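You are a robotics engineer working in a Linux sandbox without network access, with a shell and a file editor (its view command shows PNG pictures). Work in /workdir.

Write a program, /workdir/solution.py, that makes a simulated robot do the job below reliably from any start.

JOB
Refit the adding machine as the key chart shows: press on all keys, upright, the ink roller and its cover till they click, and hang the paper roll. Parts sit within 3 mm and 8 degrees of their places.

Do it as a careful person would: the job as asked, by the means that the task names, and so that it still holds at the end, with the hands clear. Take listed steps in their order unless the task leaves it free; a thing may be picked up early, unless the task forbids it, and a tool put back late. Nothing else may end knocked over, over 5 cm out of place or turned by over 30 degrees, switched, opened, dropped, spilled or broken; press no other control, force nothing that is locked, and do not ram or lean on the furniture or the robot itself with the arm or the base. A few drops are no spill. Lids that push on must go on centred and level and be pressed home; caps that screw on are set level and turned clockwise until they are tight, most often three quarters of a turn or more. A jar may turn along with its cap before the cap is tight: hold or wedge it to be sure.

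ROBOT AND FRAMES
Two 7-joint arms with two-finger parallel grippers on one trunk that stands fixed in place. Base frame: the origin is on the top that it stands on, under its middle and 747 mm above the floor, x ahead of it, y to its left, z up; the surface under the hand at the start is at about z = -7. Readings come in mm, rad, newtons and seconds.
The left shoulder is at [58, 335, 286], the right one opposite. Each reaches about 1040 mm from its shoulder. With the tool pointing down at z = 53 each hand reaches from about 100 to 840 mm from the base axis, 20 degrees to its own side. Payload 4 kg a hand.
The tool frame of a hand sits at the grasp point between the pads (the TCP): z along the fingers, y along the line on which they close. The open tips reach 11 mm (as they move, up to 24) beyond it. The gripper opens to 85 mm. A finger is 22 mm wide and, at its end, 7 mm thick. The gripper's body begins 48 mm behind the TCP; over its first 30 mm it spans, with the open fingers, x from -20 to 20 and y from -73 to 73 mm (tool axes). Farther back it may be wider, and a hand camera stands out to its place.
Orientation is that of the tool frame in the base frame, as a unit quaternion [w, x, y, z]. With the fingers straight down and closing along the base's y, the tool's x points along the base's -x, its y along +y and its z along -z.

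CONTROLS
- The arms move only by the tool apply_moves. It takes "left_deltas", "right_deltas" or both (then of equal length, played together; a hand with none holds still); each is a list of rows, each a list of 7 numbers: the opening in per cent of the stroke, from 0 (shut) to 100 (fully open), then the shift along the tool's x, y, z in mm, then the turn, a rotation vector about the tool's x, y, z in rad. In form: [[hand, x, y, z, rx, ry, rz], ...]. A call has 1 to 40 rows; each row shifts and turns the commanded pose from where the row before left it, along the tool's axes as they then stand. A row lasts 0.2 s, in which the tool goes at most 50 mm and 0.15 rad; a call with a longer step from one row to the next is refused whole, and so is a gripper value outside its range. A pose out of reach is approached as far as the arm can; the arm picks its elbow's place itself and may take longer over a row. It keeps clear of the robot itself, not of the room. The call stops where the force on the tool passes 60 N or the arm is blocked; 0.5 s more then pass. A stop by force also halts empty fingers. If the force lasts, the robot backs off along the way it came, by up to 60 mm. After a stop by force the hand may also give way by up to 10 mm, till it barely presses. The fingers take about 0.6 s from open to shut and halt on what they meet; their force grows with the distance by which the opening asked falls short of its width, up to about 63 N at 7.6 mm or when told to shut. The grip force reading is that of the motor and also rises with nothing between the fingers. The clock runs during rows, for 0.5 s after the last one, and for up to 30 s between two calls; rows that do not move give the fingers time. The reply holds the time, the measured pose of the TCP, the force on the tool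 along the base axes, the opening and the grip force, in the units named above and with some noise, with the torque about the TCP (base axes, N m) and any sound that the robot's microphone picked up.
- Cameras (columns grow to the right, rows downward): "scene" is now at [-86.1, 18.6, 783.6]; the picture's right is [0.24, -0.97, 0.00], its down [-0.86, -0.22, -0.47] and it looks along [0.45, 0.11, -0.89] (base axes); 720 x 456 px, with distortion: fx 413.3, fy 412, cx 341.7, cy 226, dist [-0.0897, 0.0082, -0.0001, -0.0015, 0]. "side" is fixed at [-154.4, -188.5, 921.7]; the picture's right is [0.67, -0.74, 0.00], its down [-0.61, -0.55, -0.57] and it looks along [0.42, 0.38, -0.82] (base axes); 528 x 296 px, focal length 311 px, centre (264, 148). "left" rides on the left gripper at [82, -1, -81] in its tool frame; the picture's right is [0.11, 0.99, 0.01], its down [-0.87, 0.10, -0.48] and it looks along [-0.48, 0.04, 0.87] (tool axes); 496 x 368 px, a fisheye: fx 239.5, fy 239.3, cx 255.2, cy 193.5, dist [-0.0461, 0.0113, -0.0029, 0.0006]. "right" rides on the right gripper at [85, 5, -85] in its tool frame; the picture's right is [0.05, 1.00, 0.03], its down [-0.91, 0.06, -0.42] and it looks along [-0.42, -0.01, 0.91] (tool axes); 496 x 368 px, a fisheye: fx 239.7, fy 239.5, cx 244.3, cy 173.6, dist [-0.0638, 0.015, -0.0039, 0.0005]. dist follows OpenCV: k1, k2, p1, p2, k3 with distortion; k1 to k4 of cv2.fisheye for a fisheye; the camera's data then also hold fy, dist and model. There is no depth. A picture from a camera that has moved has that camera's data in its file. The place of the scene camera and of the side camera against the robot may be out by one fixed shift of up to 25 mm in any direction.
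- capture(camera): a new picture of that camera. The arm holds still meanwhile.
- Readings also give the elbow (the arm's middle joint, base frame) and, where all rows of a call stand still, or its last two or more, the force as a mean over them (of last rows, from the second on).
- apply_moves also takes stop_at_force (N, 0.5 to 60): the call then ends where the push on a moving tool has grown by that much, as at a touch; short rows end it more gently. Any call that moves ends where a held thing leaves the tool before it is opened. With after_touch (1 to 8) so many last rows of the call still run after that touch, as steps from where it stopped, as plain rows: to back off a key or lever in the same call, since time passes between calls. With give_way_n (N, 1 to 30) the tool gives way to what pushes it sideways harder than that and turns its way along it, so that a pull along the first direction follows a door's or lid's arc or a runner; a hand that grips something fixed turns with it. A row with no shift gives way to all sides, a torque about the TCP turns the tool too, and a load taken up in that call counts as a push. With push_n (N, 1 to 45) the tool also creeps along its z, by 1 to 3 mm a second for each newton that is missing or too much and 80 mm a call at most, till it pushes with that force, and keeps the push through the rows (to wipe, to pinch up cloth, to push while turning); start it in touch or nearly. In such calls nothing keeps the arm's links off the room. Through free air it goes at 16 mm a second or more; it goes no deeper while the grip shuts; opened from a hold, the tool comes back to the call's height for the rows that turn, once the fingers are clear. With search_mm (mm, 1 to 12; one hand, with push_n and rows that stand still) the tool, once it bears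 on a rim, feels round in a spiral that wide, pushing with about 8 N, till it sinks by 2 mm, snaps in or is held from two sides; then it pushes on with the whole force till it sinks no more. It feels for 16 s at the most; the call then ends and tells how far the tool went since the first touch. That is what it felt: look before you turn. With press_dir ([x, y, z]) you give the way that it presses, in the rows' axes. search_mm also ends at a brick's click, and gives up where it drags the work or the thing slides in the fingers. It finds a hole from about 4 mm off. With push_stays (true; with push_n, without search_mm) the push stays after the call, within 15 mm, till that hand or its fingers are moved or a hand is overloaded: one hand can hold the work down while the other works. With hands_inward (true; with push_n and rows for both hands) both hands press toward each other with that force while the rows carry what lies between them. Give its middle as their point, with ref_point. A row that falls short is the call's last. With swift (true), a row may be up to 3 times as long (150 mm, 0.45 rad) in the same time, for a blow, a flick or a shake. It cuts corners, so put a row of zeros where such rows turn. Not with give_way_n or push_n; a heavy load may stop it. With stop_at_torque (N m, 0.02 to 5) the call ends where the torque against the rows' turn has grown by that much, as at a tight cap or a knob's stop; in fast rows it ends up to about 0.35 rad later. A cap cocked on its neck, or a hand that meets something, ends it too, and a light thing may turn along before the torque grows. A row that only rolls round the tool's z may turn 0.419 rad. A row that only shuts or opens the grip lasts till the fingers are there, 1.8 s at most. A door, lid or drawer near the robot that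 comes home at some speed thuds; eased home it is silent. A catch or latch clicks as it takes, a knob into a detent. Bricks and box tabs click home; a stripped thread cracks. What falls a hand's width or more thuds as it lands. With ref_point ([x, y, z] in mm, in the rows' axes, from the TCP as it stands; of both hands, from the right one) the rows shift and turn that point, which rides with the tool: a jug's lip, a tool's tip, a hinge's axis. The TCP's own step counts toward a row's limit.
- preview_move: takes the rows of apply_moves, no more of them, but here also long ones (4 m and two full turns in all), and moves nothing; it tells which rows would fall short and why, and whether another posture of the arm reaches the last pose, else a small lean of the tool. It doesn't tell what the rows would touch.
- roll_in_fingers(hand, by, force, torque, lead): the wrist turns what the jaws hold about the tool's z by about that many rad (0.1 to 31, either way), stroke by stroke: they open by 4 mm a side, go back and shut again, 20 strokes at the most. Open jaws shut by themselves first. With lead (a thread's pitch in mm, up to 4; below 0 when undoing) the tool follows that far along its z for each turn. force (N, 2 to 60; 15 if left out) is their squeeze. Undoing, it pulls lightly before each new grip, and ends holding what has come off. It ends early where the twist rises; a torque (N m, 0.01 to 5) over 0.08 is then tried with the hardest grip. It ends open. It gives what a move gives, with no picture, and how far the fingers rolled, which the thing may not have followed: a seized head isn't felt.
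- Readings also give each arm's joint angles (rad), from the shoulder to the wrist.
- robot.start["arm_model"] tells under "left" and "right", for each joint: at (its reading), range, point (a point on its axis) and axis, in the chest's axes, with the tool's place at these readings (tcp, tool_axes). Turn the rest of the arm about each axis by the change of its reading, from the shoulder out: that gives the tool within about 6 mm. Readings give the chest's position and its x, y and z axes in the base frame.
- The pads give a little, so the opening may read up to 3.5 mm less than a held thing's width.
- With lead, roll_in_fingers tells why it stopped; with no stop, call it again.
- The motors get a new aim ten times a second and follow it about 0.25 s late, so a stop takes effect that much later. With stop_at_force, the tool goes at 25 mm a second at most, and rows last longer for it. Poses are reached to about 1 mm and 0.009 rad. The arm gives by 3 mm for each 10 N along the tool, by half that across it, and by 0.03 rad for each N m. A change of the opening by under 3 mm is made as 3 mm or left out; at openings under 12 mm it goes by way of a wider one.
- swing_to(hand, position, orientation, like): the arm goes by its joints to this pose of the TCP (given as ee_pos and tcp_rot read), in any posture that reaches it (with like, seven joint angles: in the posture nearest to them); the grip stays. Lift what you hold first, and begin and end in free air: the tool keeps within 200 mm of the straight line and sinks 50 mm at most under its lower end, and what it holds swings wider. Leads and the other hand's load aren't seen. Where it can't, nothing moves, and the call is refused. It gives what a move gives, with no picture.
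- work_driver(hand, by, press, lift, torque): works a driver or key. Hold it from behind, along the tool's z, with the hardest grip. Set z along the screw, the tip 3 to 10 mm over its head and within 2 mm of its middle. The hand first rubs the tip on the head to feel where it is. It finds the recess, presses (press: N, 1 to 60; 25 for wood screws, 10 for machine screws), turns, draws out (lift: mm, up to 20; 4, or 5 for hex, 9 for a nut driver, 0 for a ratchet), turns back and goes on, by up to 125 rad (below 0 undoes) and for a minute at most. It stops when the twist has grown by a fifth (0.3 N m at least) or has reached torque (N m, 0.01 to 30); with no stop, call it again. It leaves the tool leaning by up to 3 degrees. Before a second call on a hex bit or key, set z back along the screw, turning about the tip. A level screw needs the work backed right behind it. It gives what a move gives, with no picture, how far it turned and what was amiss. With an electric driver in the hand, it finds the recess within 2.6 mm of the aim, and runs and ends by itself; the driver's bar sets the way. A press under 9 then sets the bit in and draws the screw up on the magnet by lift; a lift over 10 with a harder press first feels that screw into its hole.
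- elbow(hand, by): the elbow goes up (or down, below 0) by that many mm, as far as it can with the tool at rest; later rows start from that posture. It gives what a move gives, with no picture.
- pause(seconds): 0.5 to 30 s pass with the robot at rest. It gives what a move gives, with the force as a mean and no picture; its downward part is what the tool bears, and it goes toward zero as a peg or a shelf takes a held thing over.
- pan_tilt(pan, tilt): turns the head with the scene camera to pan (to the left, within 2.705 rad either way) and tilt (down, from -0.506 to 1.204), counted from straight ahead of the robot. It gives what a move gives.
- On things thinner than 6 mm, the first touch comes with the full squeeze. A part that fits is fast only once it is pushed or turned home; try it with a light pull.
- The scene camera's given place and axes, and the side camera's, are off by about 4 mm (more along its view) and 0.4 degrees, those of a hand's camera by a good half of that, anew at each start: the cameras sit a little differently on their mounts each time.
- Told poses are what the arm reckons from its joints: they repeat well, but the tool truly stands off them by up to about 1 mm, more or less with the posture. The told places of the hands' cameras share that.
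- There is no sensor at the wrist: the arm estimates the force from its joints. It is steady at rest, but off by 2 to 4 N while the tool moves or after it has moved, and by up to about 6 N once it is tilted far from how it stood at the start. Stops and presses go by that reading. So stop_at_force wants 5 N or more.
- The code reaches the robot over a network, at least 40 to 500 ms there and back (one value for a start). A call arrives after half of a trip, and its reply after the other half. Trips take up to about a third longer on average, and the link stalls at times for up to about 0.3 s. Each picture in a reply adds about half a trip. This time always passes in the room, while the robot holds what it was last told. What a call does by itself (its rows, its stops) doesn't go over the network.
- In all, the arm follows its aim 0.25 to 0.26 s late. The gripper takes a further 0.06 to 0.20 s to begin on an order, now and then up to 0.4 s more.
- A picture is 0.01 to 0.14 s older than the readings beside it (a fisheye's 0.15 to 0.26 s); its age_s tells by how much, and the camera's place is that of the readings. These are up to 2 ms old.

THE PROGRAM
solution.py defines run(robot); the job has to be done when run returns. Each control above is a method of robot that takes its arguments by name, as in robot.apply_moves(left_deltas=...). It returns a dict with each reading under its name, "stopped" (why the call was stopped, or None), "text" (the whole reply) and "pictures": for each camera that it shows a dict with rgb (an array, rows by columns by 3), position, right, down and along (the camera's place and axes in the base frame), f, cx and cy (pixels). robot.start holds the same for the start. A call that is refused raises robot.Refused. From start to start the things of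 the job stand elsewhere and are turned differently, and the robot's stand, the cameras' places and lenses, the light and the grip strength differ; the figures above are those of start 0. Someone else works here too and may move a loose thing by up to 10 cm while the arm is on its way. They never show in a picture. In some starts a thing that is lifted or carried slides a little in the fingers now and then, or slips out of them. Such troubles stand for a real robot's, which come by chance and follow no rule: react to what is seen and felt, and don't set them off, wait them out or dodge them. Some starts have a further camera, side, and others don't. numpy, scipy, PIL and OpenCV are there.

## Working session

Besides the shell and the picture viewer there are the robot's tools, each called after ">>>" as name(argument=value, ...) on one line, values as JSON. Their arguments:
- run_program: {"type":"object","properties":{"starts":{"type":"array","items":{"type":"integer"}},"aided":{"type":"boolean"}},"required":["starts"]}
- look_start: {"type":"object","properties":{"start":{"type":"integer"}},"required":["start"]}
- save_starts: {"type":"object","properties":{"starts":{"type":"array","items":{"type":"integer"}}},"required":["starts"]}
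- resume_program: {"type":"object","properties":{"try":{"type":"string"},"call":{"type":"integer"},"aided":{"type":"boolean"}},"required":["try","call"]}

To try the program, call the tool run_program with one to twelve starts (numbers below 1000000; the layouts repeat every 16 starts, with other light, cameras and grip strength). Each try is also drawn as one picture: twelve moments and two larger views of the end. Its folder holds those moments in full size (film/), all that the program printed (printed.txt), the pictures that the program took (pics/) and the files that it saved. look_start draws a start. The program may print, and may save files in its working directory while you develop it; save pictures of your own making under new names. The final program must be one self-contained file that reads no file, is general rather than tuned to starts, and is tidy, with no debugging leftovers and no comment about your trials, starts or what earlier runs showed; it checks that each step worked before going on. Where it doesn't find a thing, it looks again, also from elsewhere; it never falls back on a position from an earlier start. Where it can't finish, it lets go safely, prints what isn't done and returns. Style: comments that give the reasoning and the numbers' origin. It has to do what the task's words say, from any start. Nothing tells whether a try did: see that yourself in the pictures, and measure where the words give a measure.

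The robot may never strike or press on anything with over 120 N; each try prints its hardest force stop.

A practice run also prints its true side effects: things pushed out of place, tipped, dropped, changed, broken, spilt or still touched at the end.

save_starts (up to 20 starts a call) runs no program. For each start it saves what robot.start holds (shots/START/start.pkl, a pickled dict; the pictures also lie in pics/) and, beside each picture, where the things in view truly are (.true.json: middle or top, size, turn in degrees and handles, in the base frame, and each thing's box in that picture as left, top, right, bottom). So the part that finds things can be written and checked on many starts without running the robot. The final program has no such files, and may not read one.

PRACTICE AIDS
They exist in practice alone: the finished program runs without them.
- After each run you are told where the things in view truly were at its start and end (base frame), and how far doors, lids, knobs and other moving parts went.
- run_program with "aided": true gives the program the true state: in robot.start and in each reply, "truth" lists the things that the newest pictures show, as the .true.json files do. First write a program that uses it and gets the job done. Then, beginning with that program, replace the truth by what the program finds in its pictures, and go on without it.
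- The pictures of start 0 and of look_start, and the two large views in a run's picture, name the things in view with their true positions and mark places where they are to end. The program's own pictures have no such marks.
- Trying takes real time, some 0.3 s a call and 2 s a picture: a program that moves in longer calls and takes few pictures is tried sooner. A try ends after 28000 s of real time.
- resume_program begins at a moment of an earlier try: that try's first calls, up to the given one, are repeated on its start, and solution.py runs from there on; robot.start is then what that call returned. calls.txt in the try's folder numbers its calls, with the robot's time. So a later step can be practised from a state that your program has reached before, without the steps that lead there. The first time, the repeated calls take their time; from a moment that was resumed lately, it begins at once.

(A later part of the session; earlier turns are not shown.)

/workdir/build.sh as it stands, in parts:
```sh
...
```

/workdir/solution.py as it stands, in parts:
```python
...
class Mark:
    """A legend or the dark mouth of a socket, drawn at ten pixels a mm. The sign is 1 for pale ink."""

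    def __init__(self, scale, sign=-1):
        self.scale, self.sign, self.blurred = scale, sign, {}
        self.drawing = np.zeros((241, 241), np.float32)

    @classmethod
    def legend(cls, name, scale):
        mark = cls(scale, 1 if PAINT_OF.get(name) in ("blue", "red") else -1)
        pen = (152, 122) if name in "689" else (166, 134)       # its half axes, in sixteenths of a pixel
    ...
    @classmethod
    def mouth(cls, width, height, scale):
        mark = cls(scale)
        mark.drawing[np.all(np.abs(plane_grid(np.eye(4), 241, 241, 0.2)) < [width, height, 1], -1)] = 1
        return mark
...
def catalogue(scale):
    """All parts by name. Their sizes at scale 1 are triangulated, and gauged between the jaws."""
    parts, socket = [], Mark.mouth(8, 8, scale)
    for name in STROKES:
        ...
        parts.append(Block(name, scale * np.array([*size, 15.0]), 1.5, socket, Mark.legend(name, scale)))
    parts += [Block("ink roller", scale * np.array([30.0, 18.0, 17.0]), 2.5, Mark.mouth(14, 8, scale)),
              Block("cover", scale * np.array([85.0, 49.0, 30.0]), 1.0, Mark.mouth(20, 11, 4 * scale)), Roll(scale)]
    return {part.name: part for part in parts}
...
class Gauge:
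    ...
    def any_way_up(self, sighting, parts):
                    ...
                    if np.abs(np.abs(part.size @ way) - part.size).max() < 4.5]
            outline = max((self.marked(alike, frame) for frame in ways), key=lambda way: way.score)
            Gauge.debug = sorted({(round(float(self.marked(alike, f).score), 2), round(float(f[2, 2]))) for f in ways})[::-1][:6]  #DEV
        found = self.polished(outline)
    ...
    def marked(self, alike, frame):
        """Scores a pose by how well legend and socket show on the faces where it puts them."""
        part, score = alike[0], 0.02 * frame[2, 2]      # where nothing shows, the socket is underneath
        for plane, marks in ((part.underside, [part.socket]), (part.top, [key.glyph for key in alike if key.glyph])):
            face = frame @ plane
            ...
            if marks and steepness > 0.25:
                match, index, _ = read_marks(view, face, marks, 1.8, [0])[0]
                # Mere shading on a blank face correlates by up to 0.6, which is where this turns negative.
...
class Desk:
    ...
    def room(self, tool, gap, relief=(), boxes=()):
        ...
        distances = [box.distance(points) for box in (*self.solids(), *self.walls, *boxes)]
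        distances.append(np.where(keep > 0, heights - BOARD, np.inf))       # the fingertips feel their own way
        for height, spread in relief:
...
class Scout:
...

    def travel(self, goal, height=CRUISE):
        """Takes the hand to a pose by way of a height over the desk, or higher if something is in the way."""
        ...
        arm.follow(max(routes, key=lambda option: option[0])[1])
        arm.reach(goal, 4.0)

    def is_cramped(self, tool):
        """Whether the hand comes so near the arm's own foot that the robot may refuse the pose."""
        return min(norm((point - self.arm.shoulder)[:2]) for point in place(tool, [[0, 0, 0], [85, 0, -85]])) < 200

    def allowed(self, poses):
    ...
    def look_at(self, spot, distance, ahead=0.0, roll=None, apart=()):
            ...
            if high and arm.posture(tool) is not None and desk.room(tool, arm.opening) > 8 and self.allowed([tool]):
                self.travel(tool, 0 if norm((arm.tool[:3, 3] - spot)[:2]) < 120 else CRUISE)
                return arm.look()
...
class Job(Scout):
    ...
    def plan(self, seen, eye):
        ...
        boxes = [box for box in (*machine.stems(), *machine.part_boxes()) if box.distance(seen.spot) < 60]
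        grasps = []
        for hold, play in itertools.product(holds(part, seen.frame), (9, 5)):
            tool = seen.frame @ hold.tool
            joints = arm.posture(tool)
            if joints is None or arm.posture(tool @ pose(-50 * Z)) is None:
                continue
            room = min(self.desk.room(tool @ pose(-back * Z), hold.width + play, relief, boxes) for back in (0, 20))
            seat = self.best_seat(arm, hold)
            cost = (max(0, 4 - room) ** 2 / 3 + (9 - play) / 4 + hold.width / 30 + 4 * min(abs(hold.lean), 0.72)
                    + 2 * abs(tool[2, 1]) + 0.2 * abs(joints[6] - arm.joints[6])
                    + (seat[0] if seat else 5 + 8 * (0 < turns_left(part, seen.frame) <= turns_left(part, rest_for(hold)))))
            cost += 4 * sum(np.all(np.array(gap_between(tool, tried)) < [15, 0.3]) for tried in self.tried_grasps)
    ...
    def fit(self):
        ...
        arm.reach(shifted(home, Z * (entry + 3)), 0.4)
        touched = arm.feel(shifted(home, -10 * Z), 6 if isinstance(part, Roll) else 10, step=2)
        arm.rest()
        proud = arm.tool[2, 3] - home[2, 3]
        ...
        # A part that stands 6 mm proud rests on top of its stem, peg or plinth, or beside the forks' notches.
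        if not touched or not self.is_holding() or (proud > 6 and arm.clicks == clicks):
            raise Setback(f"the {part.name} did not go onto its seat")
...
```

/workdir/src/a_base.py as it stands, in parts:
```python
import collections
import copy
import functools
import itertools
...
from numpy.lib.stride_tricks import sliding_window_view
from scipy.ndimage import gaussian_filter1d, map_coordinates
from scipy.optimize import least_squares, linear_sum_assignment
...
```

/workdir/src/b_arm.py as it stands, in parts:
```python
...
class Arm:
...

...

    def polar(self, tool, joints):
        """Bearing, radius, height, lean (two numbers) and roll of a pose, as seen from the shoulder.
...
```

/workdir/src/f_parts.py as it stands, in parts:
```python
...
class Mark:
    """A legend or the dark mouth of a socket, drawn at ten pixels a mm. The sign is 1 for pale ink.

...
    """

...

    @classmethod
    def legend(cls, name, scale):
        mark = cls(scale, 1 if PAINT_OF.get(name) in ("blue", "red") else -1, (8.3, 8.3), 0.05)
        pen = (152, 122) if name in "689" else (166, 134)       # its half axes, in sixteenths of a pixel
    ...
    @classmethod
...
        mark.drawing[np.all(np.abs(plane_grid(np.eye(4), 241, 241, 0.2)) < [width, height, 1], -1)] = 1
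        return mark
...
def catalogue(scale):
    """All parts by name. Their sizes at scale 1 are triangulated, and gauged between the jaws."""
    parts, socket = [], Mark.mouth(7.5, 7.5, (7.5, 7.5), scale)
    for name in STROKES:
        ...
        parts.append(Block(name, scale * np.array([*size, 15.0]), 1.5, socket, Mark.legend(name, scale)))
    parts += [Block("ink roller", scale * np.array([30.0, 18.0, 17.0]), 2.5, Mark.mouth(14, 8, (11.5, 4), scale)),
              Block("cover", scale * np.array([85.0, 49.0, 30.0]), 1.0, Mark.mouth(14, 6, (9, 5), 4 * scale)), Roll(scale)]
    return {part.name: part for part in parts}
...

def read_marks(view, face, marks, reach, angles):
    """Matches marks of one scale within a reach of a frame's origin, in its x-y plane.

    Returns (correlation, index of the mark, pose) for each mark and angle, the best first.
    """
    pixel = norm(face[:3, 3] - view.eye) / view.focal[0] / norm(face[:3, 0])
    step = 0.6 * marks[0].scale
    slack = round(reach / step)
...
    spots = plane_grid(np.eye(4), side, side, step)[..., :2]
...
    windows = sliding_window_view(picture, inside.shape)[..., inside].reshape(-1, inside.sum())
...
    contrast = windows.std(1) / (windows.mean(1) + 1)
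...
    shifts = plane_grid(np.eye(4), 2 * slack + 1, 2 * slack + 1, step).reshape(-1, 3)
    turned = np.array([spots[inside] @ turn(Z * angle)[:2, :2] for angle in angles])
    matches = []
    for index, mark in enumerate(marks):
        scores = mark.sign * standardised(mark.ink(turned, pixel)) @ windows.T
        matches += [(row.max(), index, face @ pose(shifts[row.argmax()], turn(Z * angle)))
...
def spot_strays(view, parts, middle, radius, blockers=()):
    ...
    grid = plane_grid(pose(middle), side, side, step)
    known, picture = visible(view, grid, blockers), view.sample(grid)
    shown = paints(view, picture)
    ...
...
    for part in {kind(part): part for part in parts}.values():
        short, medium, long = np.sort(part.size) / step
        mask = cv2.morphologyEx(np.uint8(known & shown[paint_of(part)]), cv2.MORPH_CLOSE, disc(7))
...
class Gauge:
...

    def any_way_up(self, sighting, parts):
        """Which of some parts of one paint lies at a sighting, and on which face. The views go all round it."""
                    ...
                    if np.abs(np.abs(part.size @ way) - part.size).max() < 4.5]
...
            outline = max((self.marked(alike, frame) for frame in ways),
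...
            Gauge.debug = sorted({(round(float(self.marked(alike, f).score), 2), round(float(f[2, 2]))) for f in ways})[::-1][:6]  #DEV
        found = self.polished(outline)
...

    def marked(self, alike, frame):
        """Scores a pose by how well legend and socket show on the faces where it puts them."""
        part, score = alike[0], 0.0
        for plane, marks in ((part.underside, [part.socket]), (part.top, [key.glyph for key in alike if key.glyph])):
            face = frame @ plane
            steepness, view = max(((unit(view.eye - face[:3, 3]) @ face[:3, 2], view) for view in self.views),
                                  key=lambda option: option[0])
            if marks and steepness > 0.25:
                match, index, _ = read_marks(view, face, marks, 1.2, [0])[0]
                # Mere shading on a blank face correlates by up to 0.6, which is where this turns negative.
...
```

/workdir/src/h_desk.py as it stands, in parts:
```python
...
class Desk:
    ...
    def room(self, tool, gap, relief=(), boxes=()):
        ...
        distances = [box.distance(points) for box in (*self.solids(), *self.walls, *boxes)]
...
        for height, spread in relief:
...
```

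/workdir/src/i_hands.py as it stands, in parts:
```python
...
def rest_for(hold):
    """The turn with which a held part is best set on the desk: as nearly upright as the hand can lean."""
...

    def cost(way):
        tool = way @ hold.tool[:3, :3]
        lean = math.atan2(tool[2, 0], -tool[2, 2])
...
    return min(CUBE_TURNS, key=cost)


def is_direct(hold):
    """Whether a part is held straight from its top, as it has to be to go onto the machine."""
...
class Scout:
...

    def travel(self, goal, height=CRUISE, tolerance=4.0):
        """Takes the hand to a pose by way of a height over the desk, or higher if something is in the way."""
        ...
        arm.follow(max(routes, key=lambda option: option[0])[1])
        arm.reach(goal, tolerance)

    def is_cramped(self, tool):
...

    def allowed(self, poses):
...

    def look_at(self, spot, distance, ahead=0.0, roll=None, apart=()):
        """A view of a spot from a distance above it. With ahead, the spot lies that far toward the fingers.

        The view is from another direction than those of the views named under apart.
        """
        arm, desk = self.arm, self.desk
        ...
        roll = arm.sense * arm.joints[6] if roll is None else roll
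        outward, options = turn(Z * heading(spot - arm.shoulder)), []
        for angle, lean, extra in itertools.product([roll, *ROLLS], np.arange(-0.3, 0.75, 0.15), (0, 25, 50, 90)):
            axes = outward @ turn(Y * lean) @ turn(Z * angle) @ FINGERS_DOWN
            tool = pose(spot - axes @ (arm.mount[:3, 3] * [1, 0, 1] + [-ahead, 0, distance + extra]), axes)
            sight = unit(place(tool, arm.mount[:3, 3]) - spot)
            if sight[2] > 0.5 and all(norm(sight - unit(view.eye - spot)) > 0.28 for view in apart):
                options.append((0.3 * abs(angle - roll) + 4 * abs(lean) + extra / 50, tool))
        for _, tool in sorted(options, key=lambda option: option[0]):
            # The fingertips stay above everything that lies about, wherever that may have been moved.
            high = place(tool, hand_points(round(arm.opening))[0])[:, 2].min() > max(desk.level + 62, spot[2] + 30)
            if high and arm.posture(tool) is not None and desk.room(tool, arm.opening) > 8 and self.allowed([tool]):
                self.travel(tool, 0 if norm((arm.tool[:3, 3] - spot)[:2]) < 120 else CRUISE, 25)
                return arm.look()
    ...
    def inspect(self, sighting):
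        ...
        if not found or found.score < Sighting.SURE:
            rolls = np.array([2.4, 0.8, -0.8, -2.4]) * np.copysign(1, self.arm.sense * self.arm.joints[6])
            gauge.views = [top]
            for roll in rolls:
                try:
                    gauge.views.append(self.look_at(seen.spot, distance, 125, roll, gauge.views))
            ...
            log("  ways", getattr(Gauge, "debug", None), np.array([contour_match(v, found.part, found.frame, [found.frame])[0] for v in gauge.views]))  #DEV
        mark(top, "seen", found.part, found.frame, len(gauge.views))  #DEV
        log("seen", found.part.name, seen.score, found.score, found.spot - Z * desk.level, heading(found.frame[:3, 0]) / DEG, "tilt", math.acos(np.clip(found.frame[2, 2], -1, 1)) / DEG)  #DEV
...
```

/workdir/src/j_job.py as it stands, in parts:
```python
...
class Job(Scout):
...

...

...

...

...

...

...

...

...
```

View /workdir/v/m.png

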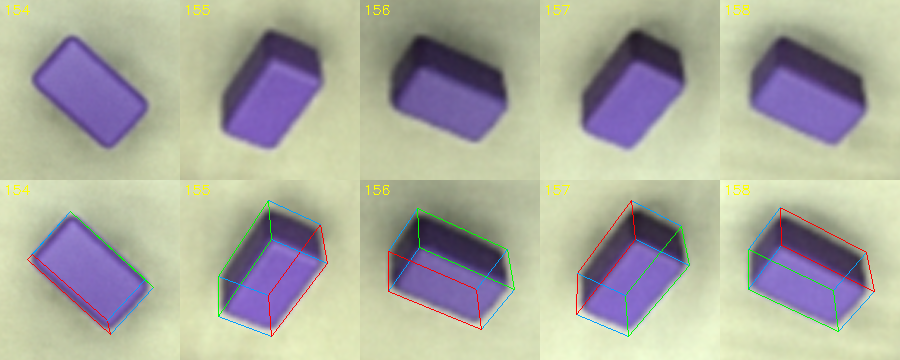

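```bash
cd /workdir && cat > ed.py <<'EOF'
def sub(p,a,b):
    p='/workdir/src/'+p; s=open(p).read(); assert s.count(a)==1,(p,s.count(a),a[:60]); open(p,'w').write(s.replace(a,b))
def cut(p,a,z,b):
    p='/workdir/src/'+p; s=open(p).read(); assert s.count(a)==1,(p,s.count(a),a[:60]); i=s.index(a); j=s.index(z,i); open(p,'w').write(s[:i]+b+s[j:])
EOF
python - <<'EOF'
from ed import *
# --- marks: own window and contrast
sub('f_parts.py','''    """A legend or the dark mouth of a socket, drawn at ten pixels a mm. The sign is 1 for pale ink."""

    def __init__(self, scale, sign=-1):
        self.scale, self.sign, self.blurred = scale, sign, {}
        self.drawing = np.zeros((241, 241), np.float32)
''','''    """A legend or the dark mouth of a socket, drawn at ten pixels a mm. The sign is 1 for pale ink.

    It is matched within an ellipse that stays on its face, and counts in full from some contrast on.
    """

    def __init__(self, scale, sign, window, contrast):
        self.scale, self.sign, self.window, self.contrast = scale, sign, np.array(window), contrast
        self.drawing, self.blurred = np.zeros((241, 241), np.float32), {}
''')
sub('f_parts.py','''("blue", "red") else -1)''','''("blue", "red") else -1, (8.3, 8.3), 0.05)''')
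sub('f_parts.py','''    def mouth(cls, width, height, scale):
        mark = cls(scale)
''','''    def mouth(cls, width, height, window, scale):
        mark = cls(scale, -1, window, 0.13)
''')
sub('f_parts.py','Mark.mouth(8, 8, scale)','Mark.mouth(7.5, 7.5, (7.5, 7.5), scale)')
sub('f_parts.py','Mark.mouth(14, 8, scale)','Mark.mouth(14, 8, (11.5, 4), scale)')
sub('f_parts.py','Mark.mouth(20, 11, 4 * scale)','Mark.mouth(14, 6, (9, 5), 4 * scale)')
cut('f_parts.py','''    spots = plane_grid(np.eye(4), 29, 29, step)[..., :2]''','''    shifts = plane_grid(np.eye(4), 2 * slack''','''    side = 2 * int(marks[0].window.max() / 0.6) + 1
    spots = plane_grid(np.eye(4), side, side, step)[..., :2]
    inside = norm(spots / marks[0].window) < marks[0].scale
    picture = view.sample(plane_grid(face, side + 2 * slack, side + 2 * slack, step)).mean(-1)
    windows = sliding_window_view(picture, inside.shape)[..., inside].reshape(-1, inside.sum())
    # Wood grain and shading can look like a mark too, but only faintly so.
    contrast = windows.std(1) / (windows.mean(1) + 1)
    windows = standardised(windows) * np.minimum(1, contrast / marks[0].contrast)[:, None]
''')
sub('f_parts.py','''            outline = max((self.marked(alike, frame) for frame in ways), key=lambda way: way.score)
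''','''            # Where no mark shows, the part lies as the sighting has it. Marks on its flanks show poorly, so
            # a sighting counts for more if it comes from having set the part on its side.
            trust = 0.4 if abs(sighting.frame[2, 2]) < 0.5 else 0.02
            outline = max((self.marked(alike, frame) for frame in ways),
                          key=lambda way: way.score + trust * way.frame[:3, 2] @ sighting.frame[:3, 2])
''')
sub('f_parts.py','''        part, score = alike[0], 0.02 * frame[2, 2]      # where nothing shows, the socket is underneath
''','''        part, score = alike[0], 0.0
''')
sub('f_parts.py','read_marks(view, face, marks, 1.8, [0])[0]','read_marks(view, face, marks, 1.2, [0])[0]')
# --- rest_for
cut('i_hands.py','''    def cost(way):
        tool = way @ hold.tool''','''def is_direct''','''    corners = place(hold.tool, [[x, 0, tip_reach(hold.width)] for x in (-FINGER_WIDTH / 2, FINGER_WIDTH / 2)])

    def cost(way):
        tool = way @ hold.tool[:3, :3]
        lean = math.atan2(tool[2, 0], -tool[2, 2])
        fingers_first = np.min(corners @ way[2]) < 1.5 - abs(way[2] @ hold.part.size) / 2
        return fingers_first or abs(tool[2, 1]) > 0.5 or not -0.75 < lean < 1.0, turns_left(hold.part, way), abs(lean)
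    return min(CUBE_TURNS, key=cost)


''')
# --- travel / cramped
sub('i_hands.py','def travel(self, goal, height=CRUISE):','def travel(self, goal, height=CRUISE, tolerance=4.0):')
sub('i_hands.py','arm.reach(goal, 4.0)','arm.reach(goal, tolerance)')
sub('i_hands.py','< 120 else CRUISE)','< 120 else CRUISE, 25)')
sub('i_hands.py','''        """Whether the hand comes so near the arm's own foot that the robot may refuse the pose."""
        return min(norm((point - self.arm.shoulder)[:2]) for point in place(tool, [[0, 0, 0], [85, 0, -85]])) < 200
''','''        """Whether the hand comes so near an arm's foot or the mast that the robot may refuse the pose."""
        points = place(tool, [[0, 0, 0], [85, 0, -85]])
        return any(norm((points - post)[:, :2]).min() < 200 for post in (self.left.shoulder, self.right.shoulder, -50 * X))
''')
# --- job
cut('j_job.py','''    def arm_for(self, sighting):''','''    def plan(self''','''    def advances(self, arm, hold, frame):
        """Whether a hold takes a part from a pose to its seat, or a quarter turn nearer to upright."""
        return bool(self.best_seat(arm, hold)) or turns_left(hold.part, rest_for(hold)) < turns_left(hold.part, frame)

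    def is_beyond(self, arm, spots):
        """Each arm keeps away from the other's foot, where that one is parked."""
        other = self.left if arm is self.right else self.right
        return (norm((spots - arm.shoulder)[..., :2]) > 590) | (norm((spots - other.shoulder)[..., :2]) < 190)

    def arm_for(self, sighting):
        def cost(arm):
            radius = norm((sighting.spot - arm.shoulder)[:2])       # within 250 mm the hand has to lean
            return self.is_beyond(arm, sighting.spot), not self.can_fit(arm, sighting.part), radius < 250, radius
        return min(self.arms, key=cost)

''')
sub('j_job.py','''(seat[0] if seat else 5 + 8 * (0 < turns_left(part, seen.frame) <= turns_left(part, rest_for(hold)))))''',
'''(seat[0] if seat else 5 if upright or self.advances(arm, hold, seen.frame) else 9))''')
sub('j_job.py','''        grasps = []
''','''        grasps, upright = [], not turns_left(part, seen.frame)
''')
sub('j_job.py','''            joints = arm.posture(tool)
            if joints is None or arm.posture(tool @ pose(-50 * Z)) is None:
                continue
''','''            if not arm.can_approach(tool):
                continue
''')
sub('j_job.py','abs(joints[6] - arm.joints[6])','abs(arm.posture(tool)[6] - arm.joints[6])')
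sub('b_arm.py','''    def polar(self''','''    def can_approach(self, tool):
        return self.posture(tool) is not None and self.posture(tool @ pose(-50 * Z)) is not None

    def polar(self''')
cut('j_job.py','''    def landing(self''','''    def set_down(self''','''    def landing(self, shunned):
        """A pose for the held part on a clear spot, with room for this hand and for the grasp that is to follow."""
        arm, desk, hold = self.arm, self.desk, self.load
        taker = next((other for other in (arm, *self.arms) if self.can_fit(other, hold.part)), arm)
        way = pose(rotation=rest_for(hold))
        onward = [other for other in holds(hold.part, way, [0]) if self.advances(taker, other, way)]
        size = np.abs(way[:3, :3] @ hold.part.size)
        spots, clear = desk.clearings()
        clear = np.minimum(clear, self.machine.shape("deck").distance(spots) - 10)
        usable = clear > size[:2].max() / 2 + 4
        for user in (arm, taker):
            usable &= (norm((spots - user.shoulder)[:, :2]) > 275) & ~self.is_beyond(user, spots)
        for spot in (*shunned, *self.failures, *(seen.spot for seen in self.sightings)):
            usable &= norm((spots - spot)[:, :2]) > 30
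        costs = (norm(spots - arm.tool[:3, 3]) + norm(spots - self.machine.frame[:3, 3])
                 - 25 * np.minimum(clear, size[:2].max() / 2 + 30))
        relief, best = desk.relief(), (-10, None)

        def room(user, tool, width):
            return desk.room(tool, width + 7, relief) if user.can_approach(tool) and not self.is_cramped(tool) else -99

        facing = heading(arm.tool[:3, 1]) - heading((way @ hold.tool)[:3, 1])
        for spot, angle in itertools.product(spots[usable][np.argsort(costs[usable])][:80], sorted(ROLLS, key=abs)):
            frame = pose(spot + Z * size[2] / 2, turn(Z * (facing + angle))) @ way
            merit = min(room(arm, frame @ hold.tool, hold.width) - 3, 0)
            if merit > best[0]:
                merit -= 3 * all(room(taker, frame @ other.tool, other.width) < 3 for other in onward)
                best = max(best, (merit, frame), key=lambda option: option[0])
            if merit == 0:
                break
        if best[1] is None:
            raise Setback(f"there is no free spot for the {hold.part.name}")
        return best[1]

''')
sub('j_job.py','''        touched = arm.feel(shifted(home, -10 * Z), 6 if isinstance(part, Roll) else 10, step=2)
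''','''        # A fingertip would wedge in the gap beside a fitted key and lift the machine, so it stops at that key's top.
        hemmed = part.glyph and self.desk.room(home, hold.width + 5, boxes=machine.part_boxes()) < 0.5
        floor = (hold.tool[2, 3] - tip_reach(hold.width) - part.size[2] / 2) + 0.7 if hemmed else 10
        touched = arm.feel(shifted(home, -floor * Z), 6 if isinstance(part, Roll) else 10, step=2)
''')
sub('j_job.py','''        if not touched or not self.is_holding() or (proud > 6 and arm.clicks == clicks):''','''        if not (touched or hemmed) or not self.is_holding() or (proud > 6 and arm.clicks == clicks):''')
sub('h_desk.py','''distances.append(np.where(keep > 0, heights - BOARD, np.inf))       # the fingertips feel their own way''','''# The desk's height is known better than the map, and the fingertips feel their own way to it.
        distances.append(np.where(keep > 0, heights - BOARD + keep / 2, np.inf))''')
EOF
cat > t46.py <<'EOF'
from dev import *
from t44 import group
cases=[('009_start111',[175,176,185,173],'7',[236,-43,2]),('009_start101',[232,233,194,170],'ink roller',[286,-115,6]),('009_start102',[199,200,201],'ink roller',[232,-112,8])]
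for run,n in [('011_start102',158)]+[('011_start108',k) for k in (152,157,164,169,176)]+[('011_start99',151)]:
    V,D=runviews(run); l=V[n]; cases.append((run,range(n-l.count+1,n+1),l.pname,l.pframe[:3,3]))
for run,ns,name,spot in cases:
    V,D=runviews(run); vs=[V[n] for n in ns]; parts=catalogue(vs[0].mscale); part=parts[name]
    alike=[p for p in parts.values() if paint_of(p)==paint_of(part) and bool(p.glyph)==bool(part.glyph)]
    f=Gauge(vs).any_way_up(Sighting(.5,part,pose(spot)),alike)
    print(run,f.part.name,'%.2f'%f.score,f.spot,f.frame[:3,2],Gauge.debug[:4])
EOF
python t46.py; python t44.py 011_start99:151r,151
```

```text
009_start111 1 1.98 [235.54 -42.85   1.66] [-0.  0. -1.] [(2.85, -1), (0.47, 1), (0.42, 1), (0.34, 1)]
009_start101 ink roller 1.33 [ 285.78 -115.44    6.41] [ 0.27  0.96 -0.  ] [(0.26, 0), (0.0, 1), (-0.49, -1), (-0.5, 0)]
009_start102 ink roller 2.00 [ 233.75 -113.11    5.46] [-0.38  0.16  0.91] [(0.0, 1), (0.0, 0), (-0.47, 0), (-0.5, -1)]
011_start102 ink roller 2.00 [219.15 -46.64   1.88] [ 0. -0.  1.] [(0.0, 1), (-0.49, 0), (-0.5, -1)]
011_start108 6 1.61 [470.28 256.94   0.9 ] [-0.9   0.44 -0.  ] [(0.01, 0), (-0.04, 0), (-0.15, 0), (-0.28, 0)]
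011_start108 1 1.77 [469.25 257.19   1.35] [ 0.9  -0.42 -0.13] [(0.08, 0), (-0.05, 0), (-0.06, 0), (-0.14, 0)]
011_start108 6 1.45 [329.15 252.64   0.96] [-0.46 -0.89 -0.  ] [(0.16, 0), (0.03, 0), (-0.03, 0), (-0.1, 0)]
011_start108 point 1.27 [329.17 252.74   0.68] [-0.45 -0.89 -0.  ] [(-0.24, 0), (-0.29, 0), (-0.31, 0), (-0.39, 0)]
011_start108 9 1.36 [315.14 192.24   0.68] [-0.45 -0.89 -0.  ] [(1.08, 0), (0.92, 0), (0.85, 0), (0.84, 0)]
011_start99 equals 1.47 [192.43 132.02  58.78] [-0.13  0.99 -0.  ] [(-0.73, 0), (-0.75, 0), (-0.85, 0), (-0.86, 0)]
```

View /workdir/v/m.png

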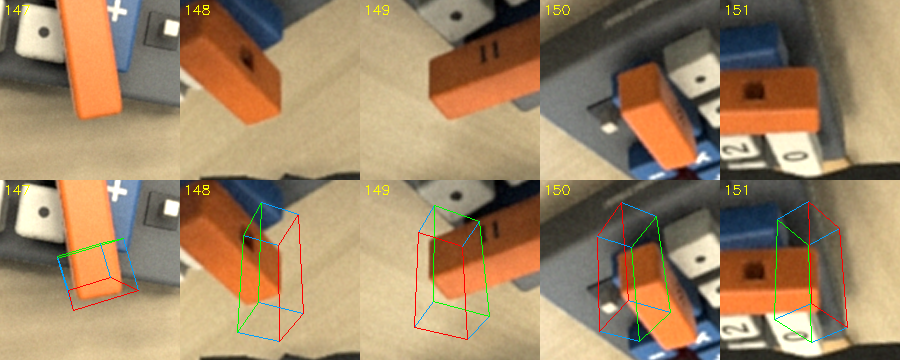

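```bash
cd /workdir && python - <<'EOF'
from ed import *
cut('f_parts.py','''    def any_way_up(self''','''    def marked(self''','''    def locate(self, sighting):
        """The middle of the lump of space near a sighting that shows the part's paint in all views."""
        part, step = sighting.part, sighting.part.size.min() / 7
        reach = np.arange(-30, 31) * step
        space = sighting.spot + np.stack(np.meshgrid(reach, reach, reach), -1)
        points, misses = space.reshape(len(reach), -1, 3), 0
        for view in self.views:
            pixels = view.project(points).astype(np.float32)
            shown = cv2.morphologyEx(np.uint8(paints(view, view.rgb)[paint_of(part)]), cv2.MORPH_CLOSE, disc(5))
            shown = cv2.remap(shown, pixels[..., 0], pixels[..., 1], cv2.INTER_NEAREST)
            misses = misses + np.where(visible(view, points, self.blockers), 1 - shown, 0.6)
        solid = 0.3 ** misses * lit_paints(self.views[0], self.views[0].sample(points))[paint_of(part)]
        for box in itertools.chain(*self.backdrop):
            solid *= box.distance(points) > 2
        solid = gaussian_filter(solid.reshape(space.shape[:3]), 2)
        peak = np.argmax(solid / (1 + (norm((space - sighting.spot)[..., :2]) / part.size.max()) ** 2))
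        lumps, _ = label(solid >= 0.5 * solid.flat[peak])
        return space[(lumps == lumps.flat[peak]) & (norm(space - space.reshape(-1, 3)[peak]) < part.size.max())].mean(0)

    def outline(self, sighting, parts):
        """Which kind of some parts of one paint lies at a sighting, and how. The views go all round it."""
        guesses = []
        for part in {kind(part): part for part in parts}.values():
            middle = self.locate(Sighting(0, part, sighting.frame))
            sides = [0 * X] if isinstance(part, Roll) else [0 * X, X * math.pi / 2, Y * math.pi / 2, X * math.pi]
            tilts = np.array([0 * X, X, -X, Y, -Y]) * 9 / part.size.min()
            guesses += [Sighting(0, part, pose(middle, turn(Z * angle) @ turn(tilt) @ turn(side)))
                        for angle, tilt, side in itertools.product(np.arange(8) * math.pi / 8, tilts, sides)]
        size = sighting.part.size.min()
        guesses = self.fits(guesses, 2, (0.15 * size,), [0] * 6, rounds=1, fineness=14)[:12]
        guesses = self.fits(guesses, 4, (0.12 * size, 0.06 * size), [5, 5, 5, 0.3, 0.3, 0.3], 4, fineness=20)[:5]
        return self.fits(guesses, 3, (0,), [5, 5, 5, 0.3, 0.3, 0.3])[0]

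    def ways(self, outline, parts, expected):
        """The ways that some parts could fill an outline, scored by the marks on their faces, the best first.

        Where no mark shows, the part lies as expected. That counts for more if it was set on its side.
        """
        size, trust = outline.part.size, 0.4 if abs(expected[2, 2]) < 0.5 else 0.02
        alike = [part for part in parts if kind(part) == kind(outline.part)]
        ways = [self.marked(alike, outline.frame @ pose(rotation=way)) for way in CUBE_TURNS
                if np.abs(np.abs(size @ way) - size).max() < 4.5]
        for way in ways:
            way.score += trust * way.frame[:3, 2] @ expected[:3, 2]
        return sorted(ways, key=lambda way: -way.score)

    def confirmed(self, guess):
        """The last fit, scored by how well its paint and its edges show in the views."""
        found = self.polished(guess)
        views = [view for view in self.views if visible(view, found.spot[None], self.blockers)[0]]
        edges = np.median([contour_match(view, found.part, found.frame, [found.frame]) for view in views])
        found.score = min(1.0, 2.2 * edges, *(2 * paint_share(view, found.part, found.spot) for view in views))
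        log("  confirmed", edges, np.array([paint_share(view, found.part, found.spot) for view in views]))  #DEV
        return found

''')
sub('f_parts.py','''            steepness, view = max(((unit(view.eye - face[:3, 3]) @ face[:3, 2], view) for view in self.views),
                                  key=lambda option: option[0])
            if marks and steepness > 0.25:''','''            steepness, view = max(((unit(view.eye - face[:3, 3]) @ face[:3, 2], view) for view in self.views
                                   if visible(view, face[None, :3, 3], self.blockers)[0]),
                                  key=lambda option: option[0], default=(0, None))
            if marks and steepness > 0.25:''')
cut('f_parts.py','''    known, picture = visible(view, grid, blockers), view.sample(grid)''','''    for part in {kind(part): part for part in parts}.values():
        short''','''    known, shown = visible(view, grid, blockers), lit_paints(view, view.sample(grid))
''')
sub('f_parts.py','''def read_marks(''','''def lit_paints(view, picture):
    """The same for top faces alone. That sets white and grey parts off from the darker machine and robot."""
    shown = paints(view, picture)
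    light = picture.mean(-1) / np.median([*view.rgb[paints(view, view.rgb)["wood"]][::50].mean(-1), view.rgb.mean()])
    shown["white"] &= light > 0.98      # against the wood, the machine shows at most 0.9 and a white key over 1.1
    shown["grey"] &= light > 0.72
    return shown


def read_marks(''')
cut('f_parts.py','''    pixel = norm(face[:3, 3] - view.eye)''','''    step = 0.6''','''    eye = np.linalg.solve(face, [*view.eye, 1])[:3]
    pixel = norm(eye) / view.focal[0]
    smear = np.array([-1.2, 0, 1.2])[:, None, None] * pixel * eye[:2] / eye[2]     # of a pixel on a slanting face
''')
sub('f_parts.py','''np.array([spots[inside] @ turn(Z * angle)[:2, :2] for angle in angles])''','''np.array([(spots[inside] + smear) @ turn(Z * angle)[:2, :2] for angle in angles])''')
sub('f_parts.py','standardised(mark.ink(turned, pixel))','standardised(mark.ink(turned, pixel).sum(1))')
sub('a_base.py','import gaussian_filter1d, map_coordinates','import gaussian_filter, gaussian_filter1d, label, map_coordinates')
# look_at with a face to look at
sub('i_hands.py','''roll=None, apart=()):''','''roll=None, apart=(), flank=None):''')
sub('i_hands.py','''        The view is from another direction than those of the views named under apart.
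''','''        The view is from another direction than those of the views named under apart. Given the normal
        of a flank, the hand dips its camera to face that.
''')
cut('i_hands.py','''        outward, options = turn(Z * heading(spot - arm.shoulder)), []''','''                options.append((0.3''','''        outward, options = turn(Z * heading(spot - arm.shoulder)), []
        dipped = FINGERS_DOWN if flank is None else FINGERS_DOWN @ turn(-0.5 * Y)
        for angle, lean, extra in itertools.product([roll, *ROLLS], np.arange(-0.3, 0.75, 0.15), (0, 25, 50, 90)):
            axes = outward @ turn(Y * lean) @ turn(Z * angle) @ dipped
            tool = pose(spot - axes @ (arm.mount[:3, 3] * [1, 0, 1] + [-ahead, 0, distance + extra]), axes)
            sight = unit(place(tool, arm.mount[:3, 3]) - spot)
            if (sight[2] > 0.5 and (flank is None or sight @ flank > 0.65)
                    and all(norm(sight - unit(view.eye - spot)) > 0.28 for view in apart)):
''')
cut('i_hands.py','''            rolls = np.array([2.4''','''        mark(top, "seen"''','''            gauge.views = [top]
            found = self.inspect_all_round(gauge, Sighting(0, seen.part, pose(seen.spot, sighting.frame[:3, :3])), alike)
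''')
s=open('src/i_hands.py').read()
s+='''
    def inspect_all_round(self, gauge, seen, alike):
        """Measures a part that shows no legend, and finds the face on which it lies."""
        for roll in np.array([2.4, 0.8, -0.8, -2.4]) * np.copysign(1, self.arm.sense * self.arm.joints[6]):
            with contextlib.suppress(Setback):      # a side from which it cannot be seen is left out
                gauge.views.append(self.look_at(seen.spot, 150, 125, roll, gauge.views))
        outline = gauge.outline(seen, alike)
        if isinstance(outline.part, Roll):
            return gauge.confirmed(outline)
        ways = gauge.ways(outline, alike, seen.frame)
        log("  ways", [(round(float(w.score), 2), w.part.name, *w.frame[:3, 2].round(1).tolist()) for w in ways[:8:2]])  #DEV
        rival = next(way for way in ways if way.frame[:3, 2] @ ways[0].frame[:3, 2] < 0.5)
        lying = [way.frame[:3, 2] for way in (ways[0], rival) if abs(way.frame[2, 2]) < 0.7]
        if lying and rival.score > ways[0].score - 1:
            for flank in (lying[0], -lying[0]):
                with contextlib.suppress(Setback):
                    gauge.views.append(self.look_at(outline.spot, 130, 70, flank=flank))
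            ways = gauge.ways(gauge.fits([outline], 3, (1, 0))[0], alike, seen.frame)
            log("  ways", len(gauge.views), [(round(float(w.score), 2), w.part.name, *w.frame[:3, 2].round(1).tolist()) for w in ways[:8:2]])  #DEV
        return gauge.confirmed(ways[0])
'''
open('src/i_hands.py','w').write(s)
sub('a_base.py','import copy\n','import contextlib\nimport copy\n')
EOF
cat > t46.py <<'EOF'
from dev import *
from t41 import draw
cases=[('009_start111',[175,176,185,173],'7',[236,-43,2]),('009_start101',[232,233,194,170],'ink roller',[286,-115,6]),('009_start102',[199,200,201],'ink roller',[232,-112,8])]
for run,n in [('011_start102',158)]+[('011_start108',k) for k in (152,157,164,169,176)]+[('011_start99',151)]:
    V,D=runviews(run); l=V[n]; cases.append((run,range(n-l.count+1,n+1),l.pname,l.pframe[:3,3]))
for run,ns,name,spot in cases:
    V,D=runviews(run); vs=[V[n] for n in ns]; parts=catalogue(vs[0].mscale); part=parts[name]
    alike=[p for p in parts.values() if paint_of(p)==paint_of(part) and bool(p.glyph)==bool(part.glyph)]
    m=Machine(vs[0].mframe,vs[0].mscale); m.fitted={parts[k]:f for k,f in vs[0].fitted.items()}
    g=Gauge(vs,[m.shape('deck'),m.shape('hump')],[[b for b in m.part_boxes() if b.distance(spot)<45]] if name=='equals' else ()); t=time.time()
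    s=Sighting(.5,part,pose(spot)); mid=g.locate(s); o=g.outline(s,alike); ws=g.ways(o,alike,np.eye(4)); f=g.confirmed(ws[0]); r=next(w for w in ws if w.frame[:3,2]@f.frame[:3,2]<.5)
    print(run,f.part.name,'%.2f'%f.score,f.spot,mid-f.spot,f.frame[:3,2],'%.2f %.2f %.0fs'%(ws[0].score,r.score,time.time()-t))
mont([draw(v,f.part,f.frame,35) for v in vs],5,'v/m.png')
EOF
python t46.py
```

```text
  confirmed 0.5981482 [1.   0.99 0.99 1.  ]
009_start111 1 1.00 [235.54 -42.85   1.66] [-0.17 -0.27  4.51] [-0.  0. -1.] 2.81 0.49 6s
  confirmed 0.6434509 [1.   1.   1.   0.66]
009_start101 ink roller 1.00 [ 285.78 -115.44    6.41] [ 0.65 -0.83  2.18] [ 0.27  0.96 -0.  ] 0.36 0.02 4s
  confirmed 0.5988586 [1. 1. 1.]
009_start102 ink roller 1.00 [ 233.76 -113.11    5.48] [ 0.21 -1.67 -4.86] [-0.39  0.16  0.91] 0.02 0.01 3s
  confirmed 0.68555224 [1. 1. 1. 1. 1.]
011_start102 ink roller 1.00 [219.15 -46.64   1.88] [ 0.12 -0.57  0.88] [ 0. -0.  1.] 0.02 -0.49 6s
  confirmed 0.5782172 [1.   1.   1.   0.8  0.91]
011_start108 9 1.00 [470.25 256.95   0.88] [-0.36 -0.36  4.34] [-0.9   0.43  0.  ] -0.01 -0.07 8s
  confirmed 0.54576385 [1.   0.92 0.92 1.   1.  ]
011_start108 1 1.00 [470.03 256.56   1.08] [ 0.12 -0.51  3.78] [ 0.9  -0.44 -0.  ] 0.51 0.27 8s
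  confirmed 0.570987 [1.   0.75 0.84 0.73 0.73]
011_start108 1 1.00 [329.16 252.64   0.96] [0.05 0.01 5.87] [-0.46 -0.89 -0.  ] 0.50 0.21 8s
  confirmed 0.5738963 [1.   0.7  0.64 0.78 0.64]
011_start108 point 1.00 [329.17 252.72   0.68] [-0.02 -0.03  5.98] [-0.45 -0.89 -0.  ] -0.03 -0.16 8s
  confirmed 0.5937005 [1.   0.73 0.68 0.81 0.74]
011_start108 6 1.00 [315.15 192.24   0.68] [0.04 0.19 6.3 ] [-0.45 -0.89  0.  ] 1.70 1.12 8s
  confirmed 0.38516203 [1.  1.  1.  0.7]
011_start99 equals 0.85 [204.44 129.1   57.65] [-5.59 -0.24 -6.09] [-0.36  0.15  0.92] -0.48 -0.52 6s
```

View /workdir/v/m.png

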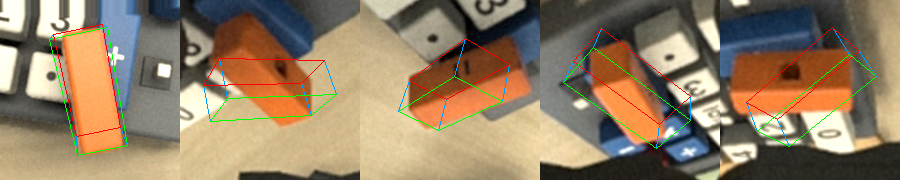

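```bash
cd /workdir && python - <<'EOF'
from ed import *
sub('f_parts.py','def read_marks(view, face, marks, reach, angles):','def read_marks(view, face, marks, reach, angles, shading=0):')
sub('f_parts.py','''    Returns (correlation, index of the mark, pose) for each mark and angle, the best first.
''','''    Light that changes with height as a polynomial of the degree given by shading is ignored.
    Returns (correlation, index of the mark, pose) for each mark and angle, the best first.
''')
cut('f_parts.py','''    # Wood grain and shading can''','''    shifts = plane_grid(np.eye(4), 2 * slack''','''    trends = np.linalg.qr((spots[inside] @ face[2, :2])[:, None] ** np.arange(shading + 1))[0]

    def evened(rows):
        return rows - rows @ trends @ trends.T

    # Wood grain can look like a mark too, but only faintly so.
    contrast = evened(windows).std(1) / (windows.mean(1) + 1)
    windows = unit(evened(windows)) * np.minimum(1, contrast / marks[0].contrast)[:, None]
''')
sub('f_parts.py','standardised(mark.ink(turned, pixel).sum(1))','unit(evened(mark.ink(turned, pixel).sum(1)))')
sub('f_parts.py','read_marks(view, face, marks, 1.2, [0])[0]','read_marks(view, face, marks, 1.2, [0], 2 if face[2, 2] < 0.7 else 0)[0]')
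sub('f_parts.py','2.2 * edges','2 * edges')
EOF
python t46.py | grep -v confirmed; sed -n 1,20p t20.py
```

```text
009_start111 1 1.00 [235.57 -42.82   1.61] [-0.19 -0.3   4.55] [-0.  0. -1.] 2.81 0.49 7s
009_start101 ink roller 1.00 [ 285.76 -115.44    6.42] [ 0.66 -0.84  2.18] [ 0.27  0.96 -0.  ] 0.90 0.02 4s
009_start102 ink roller 1.00 [ 233.76 -113.11    5.48] [ 0.21 -1.67 -4.86] [-0.39  0.16  0.91] 0.02 0.01 3s
011_start102 ink roller 1.00 [219.15 -46.64   1.88] [ 0.12 -0.57  0.88] [ 0. -0.  1.] 0.02 -0.49 5s
011_start108 6 1.00 [470.25 256.95   0.89] [-0.36 -0.36  4.33] [-0.9   0.43  0.  ] 0.06 -0.08 7s
011_start108 1 1.00 [470.03 256.56   1.08] [ 0.12 -0.51  3.78] [ 0.9  -0.44 -0.  ] 0.57 0.37 8s
011_start108 1 1.00 [329.15 252.64   0.96] [0.06 0.01 5.88] [-0.46 -0.89 -0.  ] 1.13 0.25 8s
011_start108 point 1.00 [329.09 252.77   0.63] [ 0.06 -0.07  6.03] [-0.45 -0.89 -0.  ] 0.64 0.15 8s
011_start108 3 1.00 [315.13 192.21   0.97] [0.05 0.21 6.01] [-0.45 -0.89  0.  ] 1.35 0.99 8s
011_start99 equals 0.88 [204.4  129.01  56.56] [-5.54 -0.15 -5.01] [ 0.07  1.   -0.02] -0.45 -0.48 6s
from dev import *
want=dict(zip('7 8 9 divide clear 4 5 6 times minus 1 2 3 plus equals 0 point'.split(),STEMS))
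for n in sorted(DATA):
    D=calibrated(n); v=sel(D,'scene')[0]; t=time.time()
    sc,c=spot(Chart,v,np.array([540,200,D['z']]),170,np.arange(-110,-69,5)*DEG,(.92,1,1.08),4.0)
    p=c.frame[:3,3].copy(); c.settle(v,D['z']); lay,q=c.read(v); S=np.sort(Chart.debug,1)
    sm,m=spot(Machine,v,np.array([320,100,-6.]),250,np.arange(0,360,5)*DEG,[1.0],4.0)
    print(n,'%.2f'%sc,p,c.frame[:3,3],'%.0f %.2f'%(heading(c.frame[:3,0])/DEG,c.scale),lay==want,'%.2f min %.2f margin %.2f  %.1fs'%(q,S[:,-1].min(),(S[:,-1]-S[:,-2]).min(),time.time()-t),'machine %.2f'%sm,np.array(gap_between(m.frame,D['machine']['right'].frame)))
```

```bash
cd /workdir && cat t36.py | head -20; cat > t47.py <<'EOF'
from dev import *
want=dict(zip('7 8 9 divide clear 4 5 6 times minus 1 2 3 plus equals 0 point'.split(),STEMS))
for n in sorted(DATA)[:6]:
    v=sel(load(n),'scene')[0]; c=Chart.find(v); lay,q=c.read(v); print(n,lay==want,'%.2f'%q)
EOF
python t47.py; ./build.sh dev
```

```text
from dev import *
import json
def scene(path):
    d=json.load(open(path[:-4]+'.json')); d['rgb']=cv2.imread(path)[...,::-1]; return View(d)
if __name__=='__main__':
    f=sorted(glob.glob('runs/009_start110/pics/*scene.png'))[1]; v=scene(f)
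    sc,chart=spot(Chart, v, np.array([540, 150, 0]), 200, np.arange(-115, -64, 5) * DEG, (0.92, 1, 1.08), 4.0)
    print(sc,chart.frame[:3,3],heading(chart.frame[:3,0])/DEG,chart.scale); im=u8(v.rgb)
    for b,_ in chart.shades(): cv2.polylines(im,[cv2.convexHull(v.project(b.corners()).astype(np.int32))],True,(0,255,0))
    chart.settle(v,0); print(chart.frame[:3,3],heading(chart.frame[:3,0])/DEG,chart.scale,chart.read(v)[1])
    mont([im],1,'v/m.png')
0 True 0.89
1 True 0.85
2 True 0.91
3 True 0.91
5 True 0.93
6 True 0.94
2296 solution.py
```

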